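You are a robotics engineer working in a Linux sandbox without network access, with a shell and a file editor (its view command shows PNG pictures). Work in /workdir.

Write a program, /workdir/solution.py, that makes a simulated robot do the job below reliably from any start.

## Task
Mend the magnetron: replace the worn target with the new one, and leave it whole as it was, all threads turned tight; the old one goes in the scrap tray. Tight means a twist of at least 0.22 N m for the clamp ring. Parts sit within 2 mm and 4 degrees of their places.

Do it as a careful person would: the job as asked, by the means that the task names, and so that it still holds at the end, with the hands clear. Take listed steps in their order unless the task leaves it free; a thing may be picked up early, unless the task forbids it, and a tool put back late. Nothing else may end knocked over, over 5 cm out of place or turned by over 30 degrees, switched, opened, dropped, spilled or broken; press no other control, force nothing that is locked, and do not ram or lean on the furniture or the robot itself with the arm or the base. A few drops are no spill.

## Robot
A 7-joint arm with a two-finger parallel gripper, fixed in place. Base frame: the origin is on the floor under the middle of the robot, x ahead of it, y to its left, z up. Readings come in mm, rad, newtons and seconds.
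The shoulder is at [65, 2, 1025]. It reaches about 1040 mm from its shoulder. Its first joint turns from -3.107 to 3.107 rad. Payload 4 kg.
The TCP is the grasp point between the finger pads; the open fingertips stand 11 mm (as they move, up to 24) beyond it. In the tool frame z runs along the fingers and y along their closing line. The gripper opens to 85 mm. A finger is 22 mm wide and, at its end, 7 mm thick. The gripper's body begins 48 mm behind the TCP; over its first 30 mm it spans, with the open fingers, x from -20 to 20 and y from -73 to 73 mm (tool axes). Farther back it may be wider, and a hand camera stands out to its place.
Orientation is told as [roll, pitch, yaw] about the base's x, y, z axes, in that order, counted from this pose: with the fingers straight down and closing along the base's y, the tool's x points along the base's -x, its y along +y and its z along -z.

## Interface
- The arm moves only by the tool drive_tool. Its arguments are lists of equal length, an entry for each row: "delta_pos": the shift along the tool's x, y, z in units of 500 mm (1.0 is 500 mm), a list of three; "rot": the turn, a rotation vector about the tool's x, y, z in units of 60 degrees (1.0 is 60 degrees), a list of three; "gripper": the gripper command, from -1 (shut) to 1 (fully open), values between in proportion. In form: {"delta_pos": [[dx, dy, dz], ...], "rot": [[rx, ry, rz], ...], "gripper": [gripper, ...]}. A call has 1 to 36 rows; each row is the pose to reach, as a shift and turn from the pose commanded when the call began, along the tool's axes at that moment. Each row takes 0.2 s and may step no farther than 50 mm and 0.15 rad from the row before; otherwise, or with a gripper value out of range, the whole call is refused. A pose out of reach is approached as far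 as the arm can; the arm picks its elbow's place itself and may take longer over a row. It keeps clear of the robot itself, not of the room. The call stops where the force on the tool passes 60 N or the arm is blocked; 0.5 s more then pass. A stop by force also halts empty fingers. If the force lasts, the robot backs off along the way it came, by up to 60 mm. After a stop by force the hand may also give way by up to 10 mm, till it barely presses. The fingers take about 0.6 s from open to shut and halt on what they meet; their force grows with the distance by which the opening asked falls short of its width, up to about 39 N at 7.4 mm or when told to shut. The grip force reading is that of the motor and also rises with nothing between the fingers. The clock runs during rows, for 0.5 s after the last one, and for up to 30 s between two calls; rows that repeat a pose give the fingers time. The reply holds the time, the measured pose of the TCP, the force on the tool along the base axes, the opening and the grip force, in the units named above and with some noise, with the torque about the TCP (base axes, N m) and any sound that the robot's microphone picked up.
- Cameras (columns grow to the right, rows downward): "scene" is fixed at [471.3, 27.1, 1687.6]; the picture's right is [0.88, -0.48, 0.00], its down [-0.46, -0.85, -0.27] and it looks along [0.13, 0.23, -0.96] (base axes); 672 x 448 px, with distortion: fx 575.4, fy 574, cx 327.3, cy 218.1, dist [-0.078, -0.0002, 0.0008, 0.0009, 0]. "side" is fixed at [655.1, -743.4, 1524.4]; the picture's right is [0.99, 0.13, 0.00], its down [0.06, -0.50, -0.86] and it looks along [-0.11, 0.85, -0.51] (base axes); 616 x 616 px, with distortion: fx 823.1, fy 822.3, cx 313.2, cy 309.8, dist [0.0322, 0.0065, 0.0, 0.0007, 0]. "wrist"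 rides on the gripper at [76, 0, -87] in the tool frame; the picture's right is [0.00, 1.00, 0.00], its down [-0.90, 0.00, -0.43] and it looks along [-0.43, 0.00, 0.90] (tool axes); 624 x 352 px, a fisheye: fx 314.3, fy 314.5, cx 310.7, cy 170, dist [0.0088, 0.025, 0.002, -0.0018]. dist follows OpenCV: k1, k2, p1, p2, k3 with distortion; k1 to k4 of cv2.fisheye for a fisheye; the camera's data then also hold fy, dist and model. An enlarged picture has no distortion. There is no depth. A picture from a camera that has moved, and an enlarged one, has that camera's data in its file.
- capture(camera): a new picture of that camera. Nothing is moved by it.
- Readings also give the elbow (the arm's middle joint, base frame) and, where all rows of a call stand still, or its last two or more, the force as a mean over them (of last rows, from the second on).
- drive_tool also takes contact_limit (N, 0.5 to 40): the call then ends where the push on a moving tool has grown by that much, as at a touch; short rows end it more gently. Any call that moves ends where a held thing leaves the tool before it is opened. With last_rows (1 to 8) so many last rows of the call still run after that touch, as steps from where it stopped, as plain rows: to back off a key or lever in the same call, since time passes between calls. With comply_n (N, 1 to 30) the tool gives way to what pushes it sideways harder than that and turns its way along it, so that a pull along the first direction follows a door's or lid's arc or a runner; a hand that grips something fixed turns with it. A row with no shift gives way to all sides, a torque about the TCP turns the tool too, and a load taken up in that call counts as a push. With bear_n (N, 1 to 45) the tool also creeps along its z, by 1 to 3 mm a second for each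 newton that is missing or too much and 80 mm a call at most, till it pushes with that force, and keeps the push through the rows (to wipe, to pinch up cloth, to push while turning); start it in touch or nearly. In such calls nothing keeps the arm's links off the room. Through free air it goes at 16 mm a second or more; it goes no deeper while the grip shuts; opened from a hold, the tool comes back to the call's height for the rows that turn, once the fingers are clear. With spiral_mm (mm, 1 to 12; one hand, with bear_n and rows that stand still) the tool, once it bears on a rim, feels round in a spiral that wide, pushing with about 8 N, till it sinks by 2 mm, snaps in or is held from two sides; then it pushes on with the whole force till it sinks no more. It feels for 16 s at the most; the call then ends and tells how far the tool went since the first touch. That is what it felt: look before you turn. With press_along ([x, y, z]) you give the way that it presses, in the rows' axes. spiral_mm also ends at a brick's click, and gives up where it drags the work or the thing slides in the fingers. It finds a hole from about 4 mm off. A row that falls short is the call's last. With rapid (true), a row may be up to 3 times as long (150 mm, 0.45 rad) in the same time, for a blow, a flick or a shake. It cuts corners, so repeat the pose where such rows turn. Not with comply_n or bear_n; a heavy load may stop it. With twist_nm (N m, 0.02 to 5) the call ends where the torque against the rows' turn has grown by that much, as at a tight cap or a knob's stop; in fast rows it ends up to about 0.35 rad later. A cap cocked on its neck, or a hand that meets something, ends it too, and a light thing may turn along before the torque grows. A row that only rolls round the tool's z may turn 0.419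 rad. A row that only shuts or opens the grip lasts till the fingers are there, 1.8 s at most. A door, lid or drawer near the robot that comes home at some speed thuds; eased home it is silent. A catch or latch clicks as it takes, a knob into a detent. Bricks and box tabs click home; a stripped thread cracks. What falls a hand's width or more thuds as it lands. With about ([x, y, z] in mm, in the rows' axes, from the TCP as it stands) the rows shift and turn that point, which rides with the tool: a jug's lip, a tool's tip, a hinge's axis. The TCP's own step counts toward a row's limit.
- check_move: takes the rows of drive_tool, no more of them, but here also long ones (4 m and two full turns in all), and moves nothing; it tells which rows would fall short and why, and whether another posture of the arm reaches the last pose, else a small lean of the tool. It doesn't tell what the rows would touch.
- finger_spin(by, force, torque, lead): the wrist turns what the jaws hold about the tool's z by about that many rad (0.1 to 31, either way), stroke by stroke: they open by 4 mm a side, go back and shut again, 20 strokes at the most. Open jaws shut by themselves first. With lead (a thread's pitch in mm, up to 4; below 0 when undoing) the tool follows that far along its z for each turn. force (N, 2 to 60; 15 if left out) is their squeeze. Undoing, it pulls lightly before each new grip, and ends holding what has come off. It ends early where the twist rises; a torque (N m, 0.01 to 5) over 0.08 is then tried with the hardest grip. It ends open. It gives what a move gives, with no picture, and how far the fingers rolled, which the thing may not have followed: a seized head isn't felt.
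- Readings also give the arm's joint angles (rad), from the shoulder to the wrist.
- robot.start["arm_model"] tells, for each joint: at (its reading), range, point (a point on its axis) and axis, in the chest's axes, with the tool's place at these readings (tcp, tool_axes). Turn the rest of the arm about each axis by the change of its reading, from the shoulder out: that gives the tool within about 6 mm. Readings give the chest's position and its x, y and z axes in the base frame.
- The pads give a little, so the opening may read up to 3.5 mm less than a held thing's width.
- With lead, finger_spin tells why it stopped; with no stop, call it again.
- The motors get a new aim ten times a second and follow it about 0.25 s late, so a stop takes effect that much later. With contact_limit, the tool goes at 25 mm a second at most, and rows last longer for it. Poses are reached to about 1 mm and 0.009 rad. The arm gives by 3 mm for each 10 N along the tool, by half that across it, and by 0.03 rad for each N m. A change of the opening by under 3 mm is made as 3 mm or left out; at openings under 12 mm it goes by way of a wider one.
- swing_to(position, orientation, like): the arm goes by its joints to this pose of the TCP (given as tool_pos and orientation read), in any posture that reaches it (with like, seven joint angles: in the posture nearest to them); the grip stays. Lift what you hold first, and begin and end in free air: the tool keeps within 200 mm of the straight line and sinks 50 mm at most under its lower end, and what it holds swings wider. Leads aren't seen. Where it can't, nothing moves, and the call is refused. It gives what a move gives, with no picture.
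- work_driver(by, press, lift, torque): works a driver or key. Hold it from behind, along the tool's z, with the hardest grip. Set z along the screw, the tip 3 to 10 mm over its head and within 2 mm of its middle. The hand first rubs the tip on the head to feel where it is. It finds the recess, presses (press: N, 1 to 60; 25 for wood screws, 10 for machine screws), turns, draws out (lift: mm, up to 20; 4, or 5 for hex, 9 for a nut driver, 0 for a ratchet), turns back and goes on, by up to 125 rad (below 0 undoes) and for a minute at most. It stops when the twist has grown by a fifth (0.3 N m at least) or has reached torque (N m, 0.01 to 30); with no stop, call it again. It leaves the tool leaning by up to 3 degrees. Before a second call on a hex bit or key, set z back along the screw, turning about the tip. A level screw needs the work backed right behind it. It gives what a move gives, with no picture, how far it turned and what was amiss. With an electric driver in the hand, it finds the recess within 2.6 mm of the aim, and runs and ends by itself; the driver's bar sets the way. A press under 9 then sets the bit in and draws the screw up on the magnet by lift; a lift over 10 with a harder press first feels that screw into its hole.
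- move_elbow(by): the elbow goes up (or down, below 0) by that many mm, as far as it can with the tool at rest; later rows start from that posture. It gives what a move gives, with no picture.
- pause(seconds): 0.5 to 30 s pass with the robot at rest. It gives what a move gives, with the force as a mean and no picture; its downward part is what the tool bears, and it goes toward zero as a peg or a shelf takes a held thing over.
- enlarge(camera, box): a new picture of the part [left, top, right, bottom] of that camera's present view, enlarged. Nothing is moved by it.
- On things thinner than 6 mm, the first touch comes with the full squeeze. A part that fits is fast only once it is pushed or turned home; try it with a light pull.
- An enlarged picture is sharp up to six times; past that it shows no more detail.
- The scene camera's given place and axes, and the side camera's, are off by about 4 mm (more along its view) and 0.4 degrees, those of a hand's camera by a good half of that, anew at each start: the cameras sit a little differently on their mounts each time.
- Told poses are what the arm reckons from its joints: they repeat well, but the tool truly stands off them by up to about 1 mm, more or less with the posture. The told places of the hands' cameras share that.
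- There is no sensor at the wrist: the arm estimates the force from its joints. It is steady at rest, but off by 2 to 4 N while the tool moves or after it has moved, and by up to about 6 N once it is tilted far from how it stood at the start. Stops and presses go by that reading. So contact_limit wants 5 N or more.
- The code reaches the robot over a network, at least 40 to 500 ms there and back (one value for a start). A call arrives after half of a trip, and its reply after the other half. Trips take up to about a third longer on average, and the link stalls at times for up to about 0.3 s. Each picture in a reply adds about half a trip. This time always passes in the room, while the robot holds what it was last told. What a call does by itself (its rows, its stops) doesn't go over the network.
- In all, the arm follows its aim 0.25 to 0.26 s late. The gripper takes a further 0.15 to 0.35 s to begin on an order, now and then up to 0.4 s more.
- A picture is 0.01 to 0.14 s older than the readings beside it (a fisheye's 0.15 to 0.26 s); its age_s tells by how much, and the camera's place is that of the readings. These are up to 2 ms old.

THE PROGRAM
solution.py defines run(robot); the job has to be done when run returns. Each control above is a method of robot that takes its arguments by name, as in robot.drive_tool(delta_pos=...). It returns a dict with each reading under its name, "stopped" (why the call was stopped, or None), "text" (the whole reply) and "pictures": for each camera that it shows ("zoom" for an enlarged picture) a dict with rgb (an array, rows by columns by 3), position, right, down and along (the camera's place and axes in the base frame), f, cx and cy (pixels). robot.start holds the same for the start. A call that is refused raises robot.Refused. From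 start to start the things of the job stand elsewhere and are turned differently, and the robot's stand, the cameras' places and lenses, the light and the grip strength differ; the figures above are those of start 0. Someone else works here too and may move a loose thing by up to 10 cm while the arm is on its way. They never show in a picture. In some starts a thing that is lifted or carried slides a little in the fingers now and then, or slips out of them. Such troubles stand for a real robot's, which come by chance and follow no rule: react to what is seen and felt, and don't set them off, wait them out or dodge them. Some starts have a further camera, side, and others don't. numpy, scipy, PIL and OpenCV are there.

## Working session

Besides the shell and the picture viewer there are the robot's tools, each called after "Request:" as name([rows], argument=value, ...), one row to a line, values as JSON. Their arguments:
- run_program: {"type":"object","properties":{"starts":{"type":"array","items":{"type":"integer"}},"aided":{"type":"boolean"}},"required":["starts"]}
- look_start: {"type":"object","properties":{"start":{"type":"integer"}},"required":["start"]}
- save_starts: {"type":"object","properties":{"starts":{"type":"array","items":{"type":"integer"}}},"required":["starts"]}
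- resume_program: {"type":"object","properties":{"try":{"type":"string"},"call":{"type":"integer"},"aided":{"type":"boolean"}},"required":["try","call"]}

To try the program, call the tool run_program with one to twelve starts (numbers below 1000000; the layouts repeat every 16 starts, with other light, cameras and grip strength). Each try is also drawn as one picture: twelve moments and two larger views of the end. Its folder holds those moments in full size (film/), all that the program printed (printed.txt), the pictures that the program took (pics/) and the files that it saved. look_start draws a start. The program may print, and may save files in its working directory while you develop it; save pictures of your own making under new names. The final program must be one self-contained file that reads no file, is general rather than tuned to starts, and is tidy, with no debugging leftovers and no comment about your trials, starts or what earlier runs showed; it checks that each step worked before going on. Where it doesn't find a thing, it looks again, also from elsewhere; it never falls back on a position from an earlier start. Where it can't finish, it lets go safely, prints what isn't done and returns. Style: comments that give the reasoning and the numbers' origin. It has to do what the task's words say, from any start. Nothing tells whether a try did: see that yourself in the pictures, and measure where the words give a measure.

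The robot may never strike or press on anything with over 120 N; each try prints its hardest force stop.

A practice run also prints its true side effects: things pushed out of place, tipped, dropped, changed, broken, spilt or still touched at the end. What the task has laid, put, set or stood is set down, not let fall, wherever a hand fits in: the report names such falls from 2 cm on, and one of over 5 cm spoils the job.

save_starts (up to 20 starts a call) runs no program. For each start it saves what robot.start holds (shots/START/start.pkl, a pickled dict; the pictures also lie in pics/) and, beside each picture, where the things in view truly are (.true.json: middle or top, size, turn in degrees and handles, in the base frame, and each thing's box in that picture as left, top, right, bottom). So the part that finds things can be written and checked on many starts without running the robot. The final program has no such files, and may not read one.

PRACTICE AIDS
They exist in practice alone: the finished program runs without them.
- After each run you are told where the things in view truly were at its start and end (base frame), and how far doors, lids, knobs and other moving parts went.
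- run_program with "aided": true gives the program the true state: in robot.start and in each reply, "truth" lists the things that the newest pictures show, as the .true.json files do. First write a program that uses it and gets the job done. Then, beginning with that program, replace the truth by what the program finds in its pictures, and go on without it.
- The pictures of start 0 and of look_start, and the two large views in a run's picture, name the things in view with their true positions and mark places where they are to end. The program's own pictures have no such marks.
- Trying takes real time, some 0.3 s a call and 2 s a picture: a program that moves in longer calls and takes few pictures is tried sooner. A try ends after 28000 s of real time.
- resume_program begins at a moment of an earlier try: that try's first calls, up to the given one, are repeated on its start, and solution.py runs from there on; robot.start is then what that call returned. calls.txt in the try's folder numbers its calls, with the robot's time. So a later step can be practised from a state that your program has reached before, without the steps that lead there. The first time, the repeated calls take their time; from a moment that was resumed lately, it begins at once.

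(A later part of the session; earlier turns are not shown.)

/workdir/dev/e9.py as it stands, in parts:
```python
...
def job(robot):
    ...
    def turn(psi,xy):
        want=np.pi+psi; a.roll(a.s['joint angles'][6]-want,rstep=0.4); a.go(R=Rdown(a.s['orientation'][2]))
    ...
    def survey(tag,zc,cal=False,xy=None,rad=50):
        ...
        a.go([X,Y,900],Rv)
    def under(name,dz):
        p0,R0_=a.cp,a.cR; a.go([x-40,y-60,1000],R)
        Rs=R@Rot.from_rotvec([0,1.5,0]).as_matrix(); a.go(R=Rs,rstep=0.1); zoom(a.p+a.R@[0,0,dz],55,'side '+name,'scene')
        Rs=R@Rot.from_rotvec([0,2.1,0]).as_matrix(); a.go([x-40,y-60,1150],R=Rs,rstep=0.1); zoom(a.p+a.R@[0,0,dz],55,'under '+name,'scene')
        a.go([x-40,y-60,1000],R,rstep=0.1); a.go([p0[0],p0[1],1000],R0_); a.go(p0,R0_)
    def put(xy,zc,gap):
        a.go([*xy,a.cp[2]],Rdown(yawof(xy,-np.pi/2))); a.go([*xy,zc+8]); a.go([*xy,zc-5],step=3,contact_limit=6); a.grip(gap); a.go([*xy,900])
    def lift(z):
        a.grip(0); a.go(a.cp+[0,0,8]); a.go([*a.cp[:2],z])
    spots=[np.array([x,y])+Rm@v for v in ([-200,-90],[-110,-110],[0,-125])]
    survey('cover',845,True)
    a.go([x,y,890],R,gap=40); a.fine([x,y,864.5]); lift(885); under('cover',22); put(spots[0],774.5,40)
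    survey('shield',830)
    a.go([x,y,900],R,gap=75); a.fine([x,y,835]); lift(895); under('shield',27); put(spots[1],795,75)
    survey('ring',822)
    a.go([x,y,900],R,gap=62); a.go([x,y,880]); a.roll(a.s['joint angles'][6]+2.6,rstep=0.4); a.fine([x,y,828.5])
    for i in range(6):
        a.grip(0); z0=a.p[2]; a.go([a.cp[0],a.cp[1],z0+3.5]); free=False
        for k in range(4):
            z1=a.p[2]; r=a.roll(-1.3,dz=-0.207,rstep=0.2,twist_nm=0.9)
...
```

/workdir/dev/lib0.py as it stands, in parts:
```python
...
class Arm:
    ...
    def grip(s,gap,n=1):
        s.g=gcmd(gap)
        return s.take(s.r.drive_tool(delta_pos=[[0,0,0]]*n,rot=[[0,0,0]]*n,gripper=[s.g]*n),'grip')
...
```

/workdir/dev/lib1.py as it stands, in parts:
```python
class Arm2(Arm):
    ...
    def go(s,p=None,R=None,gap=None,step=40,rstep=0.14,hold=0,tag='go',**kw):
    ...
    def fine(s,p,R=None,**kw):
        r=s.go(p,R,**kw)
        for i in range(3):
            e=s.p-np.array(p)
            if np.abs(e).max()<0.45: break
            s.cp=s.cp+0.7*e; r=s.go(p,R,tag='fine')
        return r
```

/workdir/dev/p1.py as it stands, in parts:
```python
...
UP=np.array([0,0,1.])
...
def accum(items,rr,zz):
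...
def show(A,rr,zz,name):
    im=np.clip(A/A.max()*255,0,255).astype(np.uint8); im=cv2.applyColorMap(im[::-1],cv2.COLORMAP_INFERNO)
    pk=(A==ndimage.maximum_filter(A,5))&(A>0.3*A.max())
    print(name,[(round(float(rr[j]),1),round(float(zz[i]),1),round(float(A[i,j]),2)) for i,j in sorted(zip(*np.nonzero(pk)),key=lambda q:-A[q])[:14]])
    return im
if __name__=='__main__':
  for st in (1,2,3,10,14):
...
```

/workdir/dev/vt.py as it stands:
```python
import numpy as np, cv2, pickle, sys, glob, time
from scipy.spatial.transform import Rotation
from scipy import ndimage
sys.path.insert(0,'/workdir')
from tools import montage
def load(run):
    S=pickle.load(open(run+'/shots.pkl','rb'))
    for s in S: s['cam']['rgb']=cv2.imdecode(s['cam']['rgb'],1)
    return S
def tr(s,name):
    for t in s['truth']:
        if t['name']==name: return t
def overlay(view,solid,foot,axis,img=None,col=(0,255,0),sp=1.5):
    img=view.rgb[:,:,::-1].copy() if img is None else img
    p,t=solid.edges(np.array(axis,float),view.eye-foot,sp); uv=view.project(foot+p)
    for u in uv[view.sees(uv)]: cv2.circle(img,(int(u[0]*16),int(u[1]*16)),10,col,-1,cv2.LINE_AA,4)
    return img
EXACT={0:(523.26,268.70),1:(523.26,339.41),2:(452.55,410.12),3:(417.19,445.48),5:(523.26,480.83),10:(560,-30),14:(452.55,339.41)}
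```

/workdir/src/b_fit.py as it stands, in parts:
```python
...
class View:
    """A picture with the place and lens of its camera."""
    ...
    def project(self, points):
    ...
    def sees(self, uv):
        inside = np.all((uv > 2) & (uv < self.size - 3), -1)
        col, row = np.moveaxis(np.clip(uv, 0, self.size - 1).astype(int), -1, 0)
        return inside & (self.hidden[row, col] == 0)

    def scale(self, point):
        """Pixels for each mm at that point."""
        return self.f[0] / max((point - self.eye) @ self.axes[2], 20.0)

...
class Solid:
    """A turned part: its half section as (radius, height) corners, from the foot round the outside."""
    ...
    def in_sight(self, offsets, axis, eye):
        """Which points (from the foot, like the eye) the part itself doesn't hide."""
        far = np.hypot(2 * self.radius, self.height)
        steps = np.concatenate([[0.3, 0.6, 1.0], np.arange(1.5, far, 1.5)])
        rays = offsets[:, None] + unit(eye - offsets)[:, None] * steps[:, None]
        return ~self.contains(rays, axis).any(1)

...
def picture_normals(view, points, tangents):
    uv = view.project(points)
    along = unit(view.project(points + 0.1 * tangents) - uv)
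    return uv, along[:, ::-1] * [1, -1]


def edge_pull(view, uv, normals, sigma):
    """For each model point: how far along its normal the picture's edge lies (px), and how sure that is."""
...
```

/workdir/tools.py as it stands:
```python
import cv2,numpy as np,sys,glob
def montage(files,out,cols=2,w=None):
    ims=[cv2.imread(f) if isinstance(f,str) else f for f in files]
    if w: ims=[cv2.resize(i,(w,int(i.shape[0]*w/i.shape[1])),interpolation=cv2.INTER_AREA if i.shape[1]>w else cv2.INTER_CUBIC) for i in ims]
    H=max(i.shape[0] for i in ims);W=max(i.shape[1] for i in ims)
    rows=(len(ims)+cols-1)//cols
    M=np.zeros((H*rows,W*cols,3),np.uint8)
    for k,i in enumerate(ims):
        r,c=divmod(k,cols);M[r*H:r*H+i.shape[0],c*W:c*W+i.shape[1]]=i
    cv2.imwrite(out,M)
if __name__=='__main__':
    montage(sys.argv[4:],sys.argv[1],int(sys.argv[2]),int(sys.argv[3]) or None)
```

```bash
cd /workdir; grep -v '^ *$' runs/013_start0/printed.txt | awk 'length>0' | grep -nE "touch|stop|force|heard|left|blocked|Error|Trace" | cut -c1-260 | head -30; sed -n 60,100p runs/013_start0/printed.txt | cut -c1-170
```

```text
39:39 go t 61.2 [523.3, 268.9, 872.2] [-0.002, -0.002, -1.047] F [-0.1, 0.0, -0.6] T [0.12, -0.09, -0.05] g 19.5 38.3  ['heard: pop']
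49:49 go t 81.3 [318.2, 346.3, 774.9] [0.002, 0.002, -0.641] F [-1.3, -1.7, -0.3] T [0.42, -0.07, 0.12] g 19.5 39.2 stopped in row 5: the force on the tool changed by as much as was asked; the commanded pos 
74:74 go t 114.9 [522.6, 268.5, 842.1] [0.002, 0.0, -1.042] F [1.7, -1.2, -1.6] T [0.25, 0.14, -0.12] g 56.8 39.0  ['heard: pop']
75:75 go t 116.2 [523.2, 268.5, 895.7] [-0.002, 0.002, -1.042] F [1.3, -1.2, 0.1] T [0.25, 0.29, -0.01] g 2.8 0.1 stopped in row 2: the held thing left the tool; the commanded pose is now the measured one 
202:202 go t 344.2 [523.3, 268.2, 852.7] [-0.012, 0.0, -1.044] F [-3.6, -5.1, 25.0] T [-0.16, 0.8, 0.08] g 57.5 8.3  ['heard: snap']
203:203 fine t 346.5 [523.2, 268.0, 852.0] [-0.028, -0.01, -1.047] F [3.7, 2.5, 17.0] T [-0.52, 0.49, -0.29] g 58.8 12.1 stopped in row 1: the held thing left the tool; the commanded pose is now the measured one 
205:205 fine t 348.8 [523.9, 268.6, 854.0] [-0.018, -0.019, -1.051] F [-0.2, -0.5, 7.7] T [-0.12, 0.27, 0.08] g 54.5 2.4 stopped in row 1: the force on the tool passed its limit at 61 N (the readings are from af 
206:206 grip t 349.9 [522.7, 268.2, 848.3] [-0.009, -0.014, -1.051] F [1.5, 0.3, 0.9] T [0.09, 0.41, 0.07] g 0.0 31.8 stopped in row 1: the held thing left the tool; the commanded pose is now the measured one 
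60 go t 96.0 [523.4, 268.3, 921.1] [-0.002, 0.001, -1.478] F [-0.9, -0.7, -1.9] T [0.09, -0.19, 0.0] g 85.2 0.1  
61 go t 97.8 [523.3, 268.6, 920.8] [0.0, -0.597, -1.046] F [-0.2, -0.4, -0.8] T [0.26, 0.1, 0.0] g 85.2 0.1  
62 go t 98.8 [505.6, 298.6, 894.3] [0.0, -0.597, -1.049] F [-0.3, -1.5, -1.5] T [0.15, -0.06, 0.11] g 85.2 0.0  
63 go t 100.0 [505.5, 299.1, 946.4] [0.0, -0.593, -1.047] F [0.2, -1.5, 1.1] T [0.25, 0.12, -0.1] g 85.2 0.1  
64 go t 101.8 [523.8, 268.9, 920.7] [-0.002, -0.003, -1.042] F [1.2, -0.3, -0.6] T [0.26, 0.33, 0.03] g 85.2 0.0  
65 go t 102.6 [523.7, 268.9, 920.4] [-0.002, -0.003, -1.042] F [1.2, -0.2, -0.7] T [0.25, 0.33, 0.03] g 85.2 0.1  
66 go t 104.6 [523.4, 268.6, 921.1] [0.005, -0.951, -1.054] F [2.0, -3.8, -0.9] T [0.25, 0.03, -0.08] g 85.2 0.0  
67 go t 105.6 [497.6, 312.2, 878.5] [0.002, -0.953, -1.051] F [0.2, -1.1, 0.3] T [0.32, -0.01, -0.07] g 85.2 0.1  
68 go t 106.8 [497.8, 311.8, 931.5] [0.0, -0.948, -1.049] F [0.9, -2.6, -0.9] T [0.28, -0.1, -0.09] g 85.2 0.2  
69 go t 108.9 [523.0, 268.3, 921.1] [0.005, 0.0, -1.042] F [1.7, 0.9, 0.9] T [-0.15, 0.28, 0.01] g 85.2 0.1  
70 go t 109.7 [523.1, 268.7, 900.5] [0.003, -0.002, -1.042] F [1.8, 0.8, 1.0] T [-0.01, 0.3, 0.04] g 85.2 0.1  
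71 go t 110.9 [523.2, 269.0, 900.1] [0.002, -0.002, -1.042] F [0.9, 0.9, 0.5] T [0.0, 0.12, -0.05] g 75.2 0.1  
72 go t 111.9 [523.2, 268.7, 835.0] [0.002, -0.002, -1.042] F [0.8, 0.7, 1.2] T [0.05, -0.03, 0.1] g 75.2 0.1  
73 grip t 114.1 [523.2, 268.5, 835.2] [0.003, -0.002, -1.042] F [0.8, 0.8, 0.9] T [0.03, -0.08, 0.09] g 56.8 38.9  
74 go t 114.9 [522.6, 268.5, 842.1] [0.002, 0.0, -1.042] F [1.7, -1.2, -1.6] T [0.25, 0.14, -0.12] g 56.8 39.0  ['heard: pop']
75 go t 116.2 [523.2, 268.5, 895.7] [-0.002, 0.002, -1.042] F [1.3, -1.2, 0.1] T [0.25, 0.29, -0.01] g 2.8 0.1 stopped in row 2: the held thing left the tool; the command
76 go t 117.6 [483.2, 207.9, 1000.7] [0.0, 0.003, -1.042] F [-0.2, -1.7, -1.4] T [0.21, 0.04, 0.12] g 0.0 30.5  
77 go t 122.0 [482.9, 208.5, 999.8] [0.005, 1.503, -1.037] F [3.3, 0.5, 1.5] T [0.15, 0.19, 0.2] g 0.0 30.5  
78 go t 124.2 [483.5, 208.3, 1150.0] [-3.133, 1.039, 2.108] F [2.2, 1.3, 0.7] T [0.28, 0.05, -0.11] g 0.0 30.0  
79 go t 129.1 [483.5, 209.0, 1000.2] [-0.002, 0.0, -1.047] F [-0.6, 0.2, 0.6] T [0.04, 0.0, 0.11] g 0.0 30.4  
80 go t 130.9 [523.0, 267.9, 1000.4] [-0.001, 0.002, -1.045] F [1.2, -2.6, 0.3] T [0.51, 0.18, -0.15] g 0.0 30.1  
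81 go t 132.1 [523.0, 268.4, 895.7] [-0.003, 0.0, -1.045] F [1.9, -0.8, 2.9] T [0.2, 0.2, 0.14] g 0.0 30.4  
82 go t 133.6 [367.1, 267.6, 896.8] [0.0, -0.001, -0.854] F [1.2, -1.1, -0.5] T [0.41, 0.14, 0.16] g 0.0 29.8  
83 go t 134.8 [367.2, 268.0, 803.2] [-0.004, 0.004, -0.854] F [0.8, 0.0, 0.1] T [0.13, 0.2, 0.0] g 0.0 29.7  
84 go t 136.4 [367.2, 268.1, 790.9] [-0.004, 0.002, -0.852] F [0.6, -1.8, 0.6] T [0.37, 0.08, 0.13] g 0.0 30.2  
85 grip t 137.8 [367.3, 268.1, 791.0] [-0.002, 0.002, -0.852] F [0.5, -1.9, 0.7] T [0.38, 0.08, 0.13] g 75.2 0.0  
86 go t 139.7 [367.5, 268.1, 899.9] [-0.004, 0.002, -0.852] F [0.5, -2.4, 0.0] T [0.57, 0.09, -0.15] g 75.2 0.1  
87 go t 141.9 [523.2, 268.7, 900.0] [-0.005, 0.003, -1.042] F [1.2, 1.9, -0.3] T [-0.23, 0.14, -0.07] g 85.2 0.1  
88 go t 142.7 [522.5, 268.1, 892.4] [-0.005, 0.004, -1.04] F [1.6, -0.2, -1.0] T [0.14, 0.27, 0.05] g 85.2 0.0  
89 roll t 144.1 [523.6, 268.3, 892.4] [0.003, 0.001, 0.083] F [1.5, 1.1, -0.6] T [-0.16, 0.28, 0.04] g 85.2 0.1  
90 go t 144.9 [522.4, 268.9, 892.2] [0.002, 0.001, 0.083] F [3.0, 1.5, -0.1] T [-0.27, 0.38, -0.02] g 85.2 0.0  
91 roll t 148.3 [522.8, 268.2, 892.2] [-0.003, 0.0, -2.548] F [0.4, 0.6, -0.2] T [0.07, 0.05, 0.0] g 85.2 0.1  
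92 go t 149.1 [522.8, 268.3, 892.2] [-0.003, 0.0, -2.548] F [0.5, 0.5, 0.0] T [0.11, 0.07, 0.01] g 85.2 0.1  
93 roll t 150.6 [523.8, 268.2, 892.2] [0.002, -0.003, -1.538] F [1.1, 1.2, -1.4] T [-0.23, 0.16, 0.01] g 85.2 0.0  
94 go t 151.3 [523.8, 268.0, 891.9] [0.0, -0.002, -1.534] F [2.0, 0.7, -1.7] T [-0.13, 0.31, 0.01] g 85.2 0.0  
95 go t 152.3 [523.3, 267.8, 911.9] [0.0, -0.002, -1.534] F [1.7, -0.2, 0.5] T [0.14, 0.3, -0.14] g 85.2 0.0  
96 go t 154.2 [523.6, 268.3, 911.9] [-0.005, -0.595, -1.044] F [0.2, -1.4, -0.2] T [0.2, 0.09, -0.07] g 85.2 0.1  
97 go t 155.4 [505.7, 298.2, 886.1] [-0.004, -0.598, -1.038] F [0.0, -2.5, -0.3] T [0.37, -0.17, 0.01] g 84.8 0.0  
98 go t 157.4 [505.6, 298.3, 938.2] [-0.003, -0.597, -1.037] F [-0.2, -1.0, -0.6] T [0.11, -0.02, 0.07] g 85.2 0.0  
99 go t 159.0 [522.9, 269.3, 912.1] [-0.002, 0.002, -1.044] F [-0.8, -0.4, 1.2] T [0.11, -0.03, -0.02] g 85.2 0.1  
100 go t 159.8 [523.5, 268.5, 911.6] [-0.002, 0.002, -1.044] F [-0.8, -1.2, 0.8] T [0.24, -0.1, 0.01] g 85.2 0.2  
```

View /workdir/runs/013_start0/film.png

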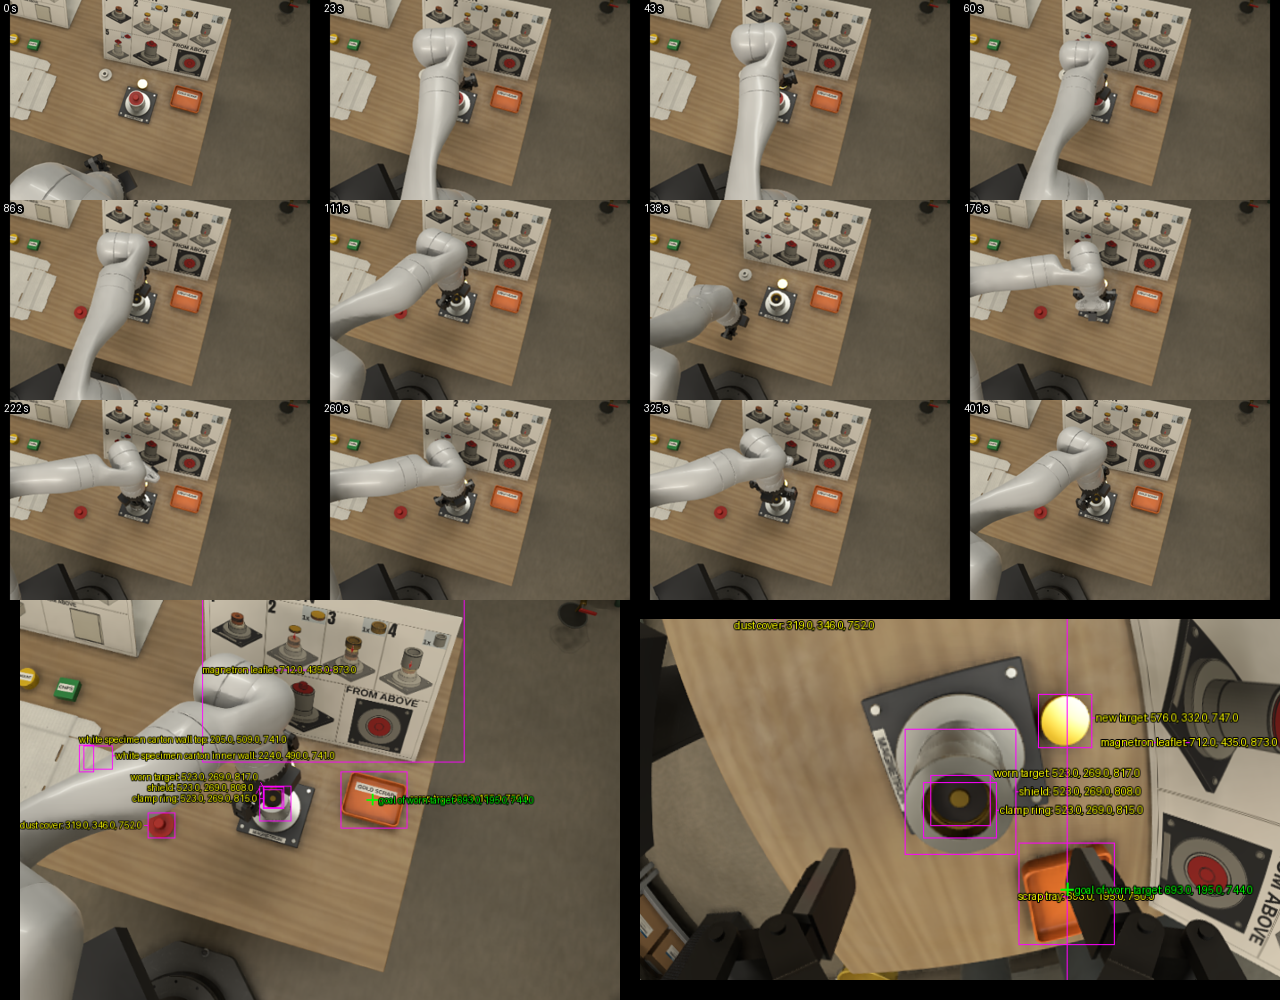

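```bash
cd /workdir; cp runs/013_start0/shots.pkl tmp/shots013.pkl; python3 - <<'E'
s=open('dev/e9.py').read()
s=s.replace("""        a.grip(0); a.go(a.cp+[0,0,8]); a.go([*a.cp[:2],z])
""","""        p0=a.cp.copy(); g0=a.s['finger_gap']
        for i in range(3):
            a.grip(0); a.go(a.cp+[0,0,8],step=4); r=a.go([*a.cp[:2],z],step=6)
            if a.s['finger_gap']>10 and not r['stopped']: return
            print('## SLIP'); a.grip(g0); a.go(p0+[0,0,30]); a.fine(p0)
        raise RuntimeError('slip')
""")
s=s.replace("    survey('cover',845,True)\n","    survey('cover',845,True)\n")
s=s.replace("""    def under(name,dz):
""","""    def under(name,dz):
        if a.s['finger_gap']<10: raise RuntimeError('lost')
""")
s=s.replace("""    def put(xy,zc,gap):
""","""    def put(xy,zc,gap):
        if a.s['finger_gap']<10: raise RuntimeError('lost')
""")
open('dev/e9.py','w').write(s)
E
cat dev/lib0.py dev/lib1.py dev/e9.py > solution.py
```

```text
(no output)
```

Request:
run_program(starts=[16], aided=true)

```text
start 16: the program ran to its end; ended at 356 s after 258 calls; force stops 0; side effects: none; picture: runs/014_start16/film.png
truly, at the start (base frame, mm): new target middle [576.0, 332.0, 747.0], turned 24.0 degrees; shield middle [523.0, 269.0, 808.0], turned -45.0 degrees; dust cover middle [523.0, 269.0, 842.0], turned -45.0 degrees; scrap tray top [693.0, 198.0, 744.0], turned -45.0 degrees; scrap tray middle [693.0, 198.0, 750.0], turned -45.0 degrees; magnetron leaflet middle [712.0, 435.0, 873.0], turned -42.0 degrees
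truly, at the end (base frame, mm): new target middle [576.0, 332.0, 747.0], turned 24.0 degrees; clamp ring middle [435.0, 180.0, 751.0], turned 4.0 degrees; shield middle [368.0, 269.0, 767.0], turned -34.0 degrees; dust cover middle [318.0, 347.0, 752.0], turned -26.0 degrees; worn target middle [693.0, 198.0, 751.0], turned -58.0 degrees; scrap tray top [693.0, 198.0, 744.0], turned -45.0 degrees; scrap tray middle [693.0, 198.0, 750.0], turned -45.0 degrees; magnetron leaflet middle [712.0, 435.0, 873.0], turned -42.0 degrees; white specimen carton inner wall middle [224.0, 490.0, 741.0], turned to 0.0 degrees (shut 90.0, open 0.0); white specimen carton wall top middle [205.0, 509.0, 741.0], turned to 0.0 degrees (shut 90.0, open 0.0)
truly, parts that move: white specimen carton inner wall turns from 90 (shut) to 0 (open) degrees: 0 at the start, 0 to 0 on the way, 0 at the end; white specimen carton wall top turns from 90 (shut) to 0 (open) degrees: 0 at the start, 0 to 0 on the way, 0 at the end; white specimen carton right front ear turns from 90 (shut) to 0 (open) degrees: -0 at the start, -0 to -0 on the way, -0 at the end; white specimen carton front wall turns from 90 (shut) to 0 (open) degrees: -0 at the start, -0 to -0 on the way, -0 at the end; white specimen carton left front ear turns from 90 (shut) to 0 (open) degrees: -0 at the start, -0 to -0 on the way, -0 at the end; white specimen carton left side turns from 90 (shut) to 0 (open) degrees: -0 at the start, -0 to -0 on the way, -0 at the end; white specimen carton right side turns from 90 (shut) to 0 (open) degrees: -0 at the start, -0 to -0 on the way, -0 at the end; white specimen carton back wall turns from 90 (shut) to 0 (open) degrees: 0 at the start, 0 to 0 on the way, 0 at the end
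, 299.8, 931.2] [0.003, -0.601, -1.049] F [-1.5, 1.3, 0.1] T [-0.13, -0.42, 0.1] g 85.2 0.0  
210 go t 346.7 [523.2, 269.2, 904.3] [0.0, 0.004, -1.049] F [-0.4, 0.5, 0.5] T [-0.14, -0.03, 0.19] g 85.2 0.0  
211 go t 347.5 [523.2, 269.2, 904.3] [0.0, 0.004, -1.049] F [-0.4, 0.6, 0.5] T [-0.15, -0.03, 0.19] g 85.2 0.0  
212 go t 349.6 [523.6, 269.6, 905.6] [0.004, -0.95, -1.047] F [-1.2, -1.0, -0.6] T [-0.13, -0.49, 0.37] g 85.2 0.1  
213 go t 351.4 [498.8, 312.2, 863.9] [0.0, -0.946, -1.045] F [-1.5, 0.2, -1.0] T [-0.24, -0.43, 0.12] g 85.2 0.2  
214 go t 353.4 [498.5, 313.3, 915.7] [0.0, -0.948, -1.045] F [-1.8, -0.6, -0.6] T [-0.09, -0.51, 0.32] g 85.2 0.1  
215 go t 355.4 [523.3, 268.8, 904.8] [-0.002, 0.002, -1.047] F [-0.3, -1.2, 0.7] T [0.14, -0.1, 0.21] g 85.2 0.1  
216 go t 356.2 [523.7, 269.0, 899.9] [-0.004, 0.002, -1.047] F [-0.8, -0.3, 1.5] T [-0.1, -0.16, 0.22] g 85.2 0.0
```

```bash
cd /workdir; cat > dev/m1.py <<'E'
exec(open('dev/vt.py').read())
S=load('runs/014_start16')
import os; os.makedirs('tmp/s2',exist_ok=True)
for i,s in enumerate(S): cv2.imwrite(f'tmp/s2/{i:03d}.png',s['cam']['rgb'][:,:,::-1])
print([(i,s['tag']) for i,s in enumerate(S) if i>16])
montage([f'tmp/s2/{i:03d}.png' for i,s in enumerate(S) if 'slant' in s['tag']][1::2]+[f'tmp/s2/{i:03d}.png' for i,s in enumerate(S) if s['tag'].startswith(('under'))],'tmp/a.png',3,624)
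montage([f'tmp/s2/{i:03d}.png' for i,s in enumerate(S) if s['tag'].startswith(('side'))],'tmp/b.png',4,450)
E
python3 dev/m1.py; grep -c SLIP runs/014_start16/printed.txt
```

```text
[(17, 'cover fish'), (18, 'cover slant'), (19, 'cover slant'), (20, 'side cover'), (21, 'under cover'), (22, 'shield top'), (23, 'shield top'), (24, 'shield slant'), (25, 'shield slant'), (26, 'side shield'), (27, 'under shield'), (28, 'ring top'), (29, 'ring top'), (30, 'ring slant'), (31, 'ring slant'), (32, 'side ring'), (33, 'under ring'), (34, 'worn top'), (35, 'worn top'), (36, 'worn slant'), (37, 'worn slant'), (38, 'side worn'), (39, 'under worn'), (40, 'post top'), (41, 'post top'), (42, 'post slant'), (43, 'post slant')]
0
```

View /workdir/tmp/a.png

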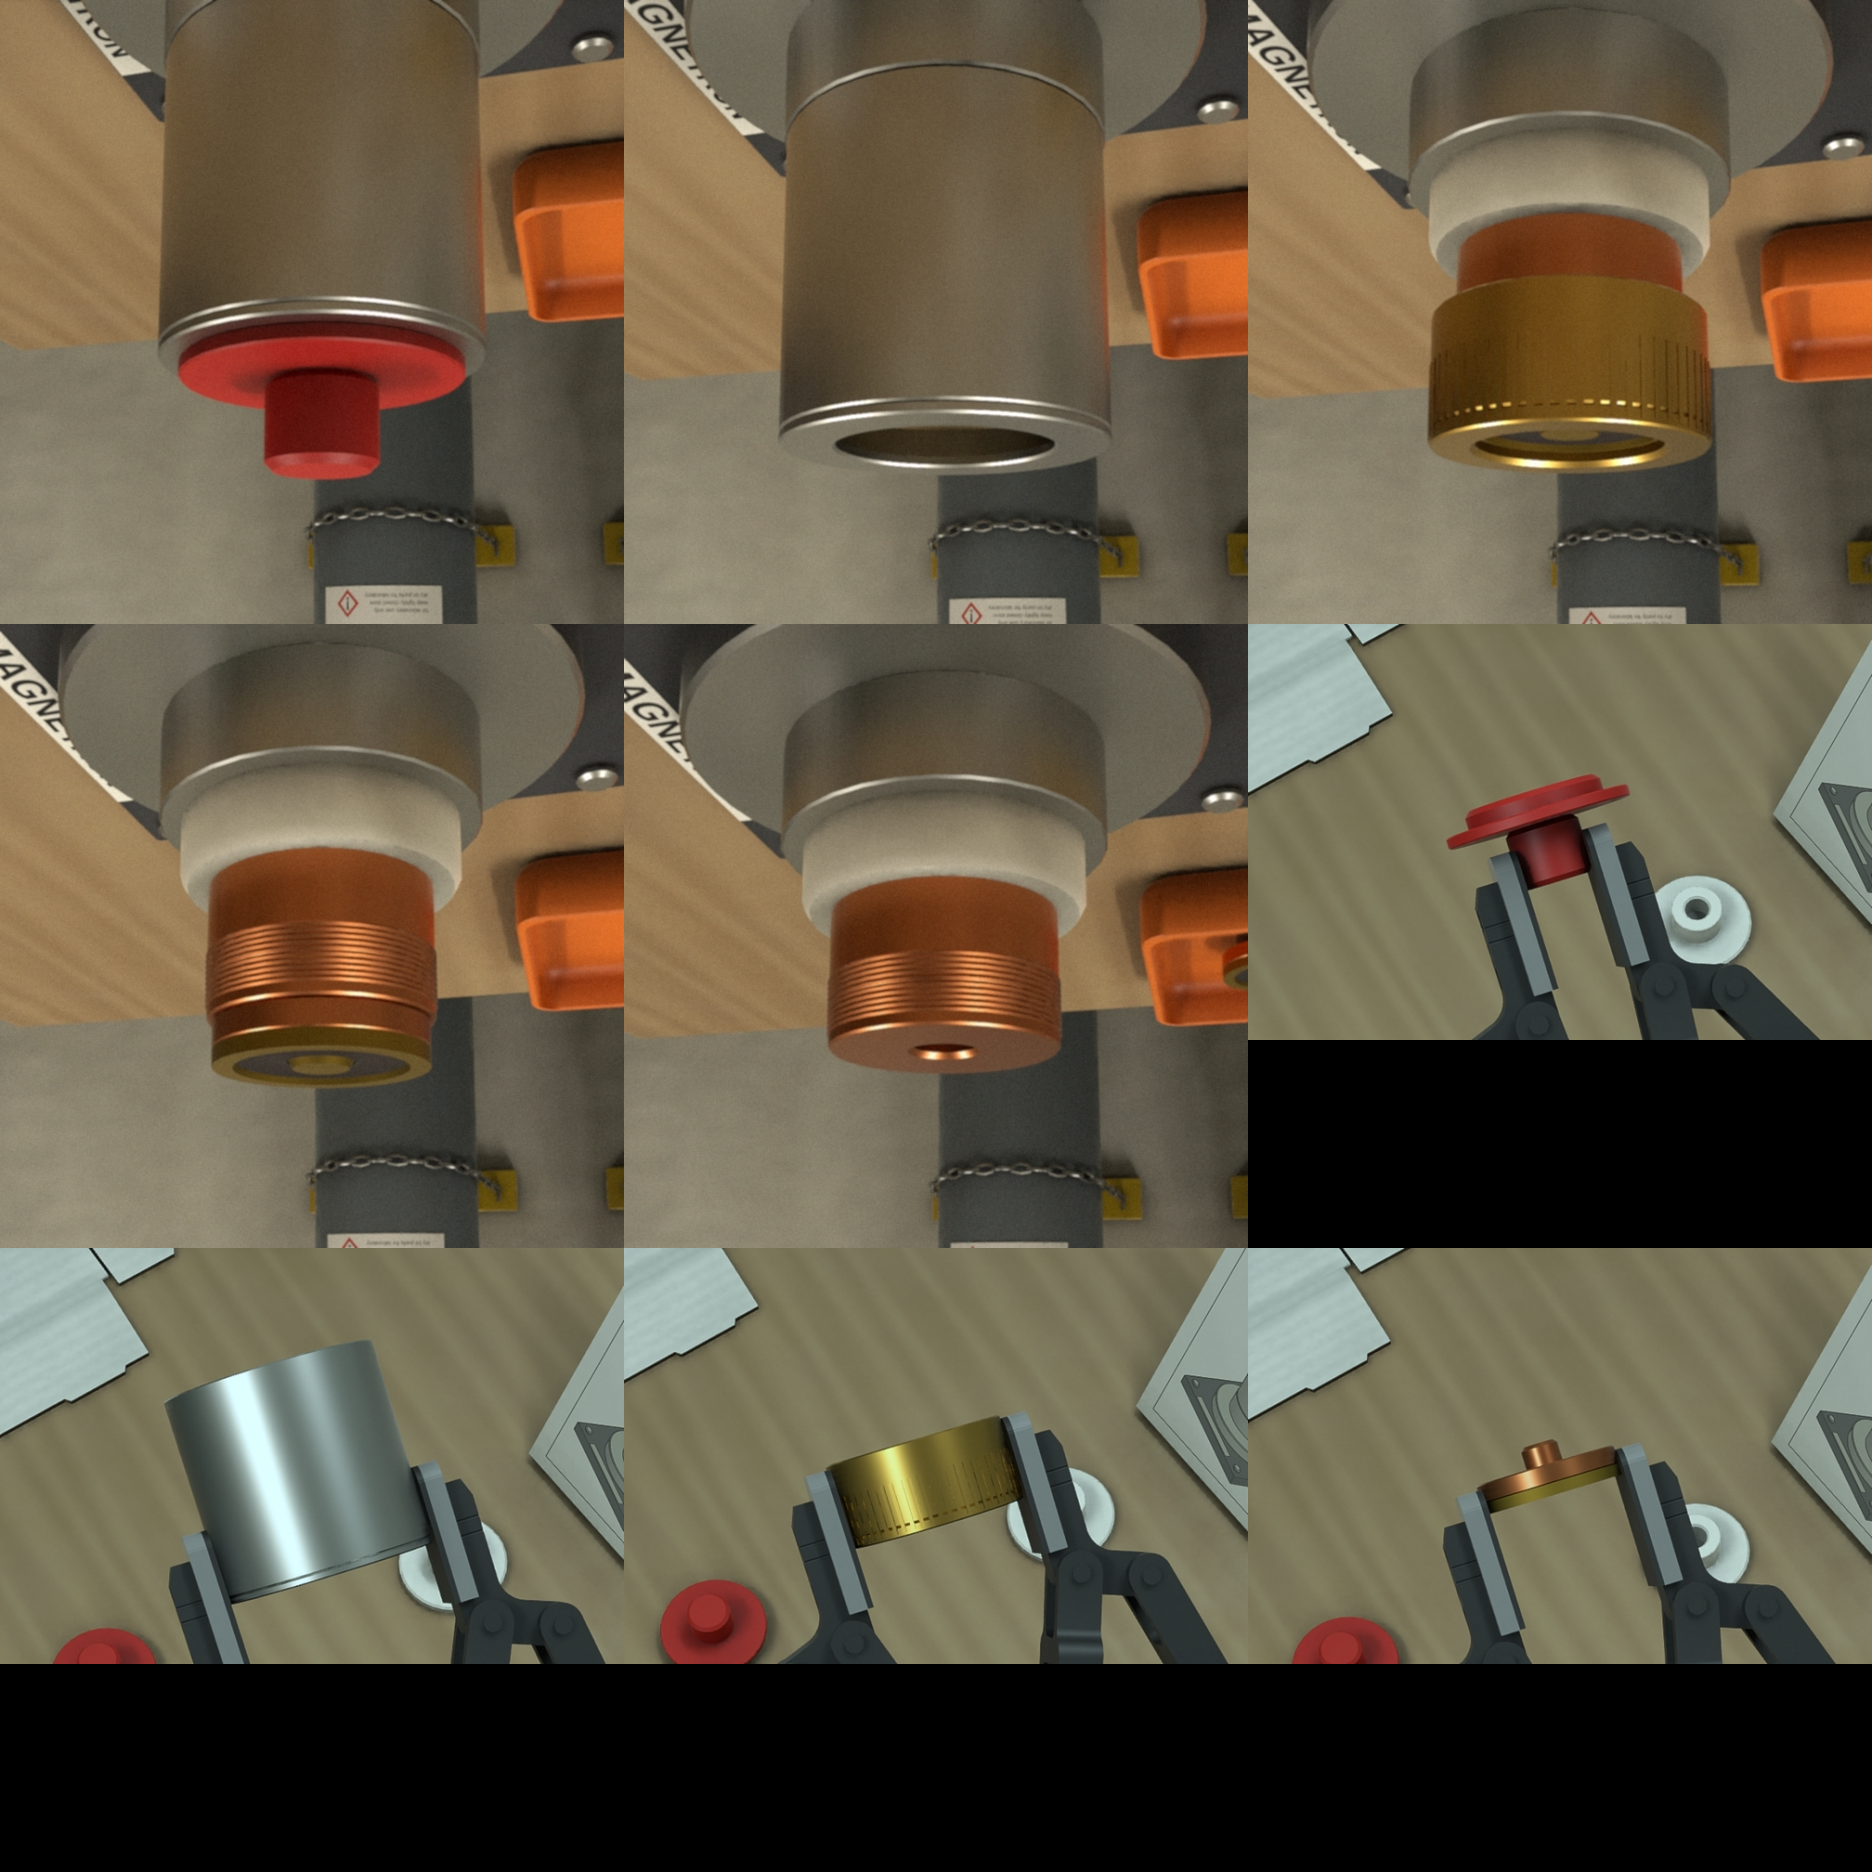

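View /workdir/tmp/b.png

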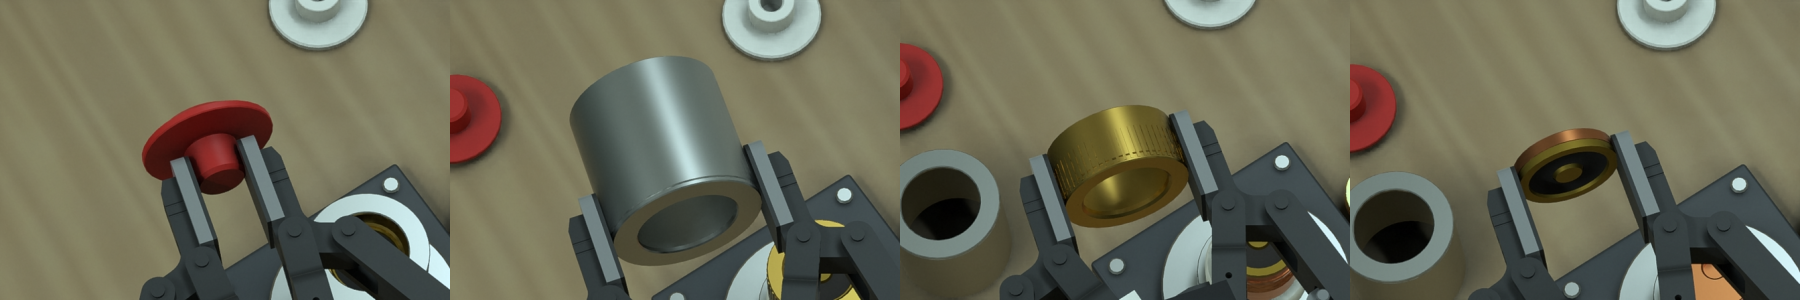

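```bash
cd /workdir; cat > dev/p2.py <<'E'
exec(open('dev/p1.py').read().split("if __name__")[0])
from scipy.optimize import least_squares
def remount(s,m):
    v=s.setdefault('view',None) or View(s['cam']); s['view']=v
    if 'eye0' not in s: s['eye0'],s['axes0']=v.eye.copy(),v.axes.copy()
    v.eye=s['eye0']+s['R']@m[:3]; v.axes=s['axes0']@turn(s['R']@m[3:6]).T
    return v
BODY=[(0,0),(45,0),(45,20),(44.3,20.7),(28,20.7),(28,39.5),(27.5,40)]
def ba(shots,sections,foot,m,free,sigmas=(1.5,.9,.5,.3,.17),fixz=()):
    # sections: stage->list of names ; free: name->[r,z]
    names=list(free); x=np.concatenate([m,foot[:2],np.ravel([free[n] for n in names])]); N=len(x)
    for sg in sigmas:
      for it in range(3):
        H=np.diag([1e-2]*3+[1e3]*3+[1e-3]*2+[.5]*(N-8)); g=np.zeros(N); cnt=np.zeros(len(names)); tot=np.zeros(len(names))
        for n in fixz: H[9+2*names.index(n),9+2*names.index(n)]=1e7
        C=x[8:].reshape(-1,2); F=np.array([x[6],x[7],740])
        for s in shots:
            st=s['tag'].split()[0]; sec=sections[st]
            sol=Solid([(0,0)]+[tuple(C[names.index(n)]) for n in sec if n[0]!='*']+[(0,C[names.index([n for n in sec if n[0]!='*'][-1])][1])])
            v=remount(s,x[:6]); t=np.linspace(0,2*np.pi,120,endpoint=False); rad=np.stack([np.cos(t),np.sin(t),0*t],1); tan=np.stack([-np.sin(t),np.cos(t),0*t],1)
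            for n in sec:
                k=names.index(n); P=rad*C[k,0]+UP*C[k,1]
                keep=sol.in_sight(P,UP,v.eye-F)&v.sees(v.project(F+P))
                if keep.sum()<4: continue
                W=F+P[keep]; uv,nr=picture_normals(v,W,tan[keep]); px=v.scale(W.mean(0))
                pull,w=edge_pull(v,uv,nr,max(sg*px,.7))
                sh=np.stack([((v.project(W+.1*e)-uv)*nr).sum(1) for e in np.eye(3)],1)/(.1*px)
                J=np.zeros((len(W),N)); J[:,:3]=-sh@s['R']; J[:,3:6]=-np.cross(W-v.eye,sh)@s['R']; J[:,6:8]=sh[:,:2]; J[:,8+2*k]=(sh*rad[keep]).sum(1); J[:,9+2*k]=sh[:,2]
                H+=J.T@(J*w[:,None]); g+=J.T@(w*pull/px); cnt[k]+=w.sum(); tot[k]+=len(w)
        x+=np.linalg.solve(H,g)
    return x[:6],np.array([x[6],x[7],740]),{n:np.round(x[8+2*i:10+2*i],2) for i,n in enumerate(names)},dict(zip(names,np.round(cnt/(tot+1e-9),2)))
if __name__=='__main__':
    S=load('runs/014_start16'); Z=[s for s in S if s['tag'].split()[-1] in('top','slant')]
    free=dict(fl=[45,20],col=[28,40],sh=[28,95],cov=[25,98],knob=[10,112.5],ktop=[8.5,114],cb=[28,20],kb=[10,98])
    m,F,fr,q=ba([s for s in Z if s['tag'].startswith('cover')],{'cover':['fl','cb','col','sh','cov','kb','knob','ktop']},np.array([523.26,268.7,740]),np.zeros(6),free,sigmas=(2.5,1.5,1.5,.9,.5,.3,.17),fixz=['cov'])
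    print(np.round(m,4),F); print(fr); print(q)
    pickle.dump((m,F),open('tmp/m16.pkl','wb'))
    rr=np.arange(2,48,.2); zz=np.arange(5,118,.2); ims=[]
    for st in ('cover','shield','ring','worn','post'):
        A=accum([(remount(s,m),F) for s in Z if s['tag'].startswith(st)],rr,zz); ims.append(show(A,rr,zz,st))
    cv2.imwrite('tmp/a.png',cv2.resize(np.hstack(ims),None,fx=1.6,fy=1.6))
E
time python3 dev/p2.py
```

```text
[ 0.4213 -0.4247 -0.1381  0.0005  0.0046  0.0097] [523.0528289  268.84791972 740.        ]
{'fl': array([46.27, 20.26]), 'col': array([28.71, 41.11]), 'sh': array([27.74, 95.58]), 'cov': array([24.69, 98.  ]), 'knob': array([  9.85, 113.17]), 'ktop': array([  9.84, 113.19]), 'cb': array([28.48, 23.07]), 'kb': array([ 9.63, 98.13])}
{'fl': np.float64(0.5), 'col': np.float64(0.64), 'sh': np.float64(0.69), 'cov': np.float64(0.69), 'knob': np.float64(0.64), 'ktop': np.float64(0.64), 'cb': np.float64(0.47), 'kb': np.float64(0.42)}
cover [(24.6, 97.8, 0.96), (27.8, 95.4, 0.81), (9.8, 113.0, 0.64), (27.2, 92.8, 0.58), (45.4, 23.8, 0.57), (46.2, 20.8, 0.55), (8.4, 114.2, 0.55), (28.2, 91.0, 0.45), (26.2, 99.0, 0.44), (24.2, 92.2, 0.4), (21.4, 106.6, 0.31), (28.8, 41.4, 0.31), (30.8, 88.2, 0.3)]
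shield [(19.0, 95.0, 0.87), (27.8, 94.8, 0.77), (5.0, 84.4, 0.72), (15.0, 84.6, 0.61), (16.6, 87.8, 0.59), (16.2, 85.8, 0.55), (14.8, 82.8, 0.52), (28.4, 93.4, 0.51), (19.6, 92.4, 0.44), (18.6, 84.4, 0.4), (27.4, 93.2, 0.39), (45.4, 23.4, 0.38), (4.2, 87.0, 0.37), (10.8, 98.8, 0.36)]
ring [(23.6, 87.0, 0.79), (5.0, 84.6, 0.79), (17.2, 87.2, 0.78), (15.8, 86.6, 0.73), (15.0, 84.4, 0.72), (15.2, 85.4, 0.65), (16.0, 84.6, 0.63), (15.2, 88.0, 0.45), (45.4, 23.6, 0.42), (12.8, 88.4, 0.41), (46.2, 20.6, 0.4), (45.6, 21.6, 0.39), (2.8, 89.2, 0.38), (24.0, 65.6, 0.38)]
worn [(15.0, 84.4, 0.88), (18.6, 84.2, 0.79), (5.0, 84.2, 0.79), (5.0, 84.8, 0.78), (14.8, 83.2, 0.7), (5.6, 83.0, 0.63), (19.4, 76.4, 0.56), (45.2, 24.0, 0.52), (19.8, 81.8, 0.5), (18.4, 76.2, 0.49), (18.6, 81.4, 0.48), (19.8, 74.4, 0.48), (19.6, 53.0, 0.46), (46.0, 21.6, 0.45)]
post [(19.2, 76.4, 0.83), (6.2, 76.4, 0.83), (19.4, 75.8, 0.82), (5.2, 75.4, 0.7), (45.2, 23.4, 0.54), (46.0, 21.6, 0.49), (19.6, 52.8, 0.46), (28.6, 40.6, 0.42), (20.2, 65.6, 0.42), (19.8, 64.8, 0.42), (3.6, 70.0, 0.41), (3.0, 68.6, 0.37), (4.6, 76.8, 0.36), (6.4, 78.8, 0.35)]
real	1m57.216s
user	1m41.554s
sys	0m0.578s
```

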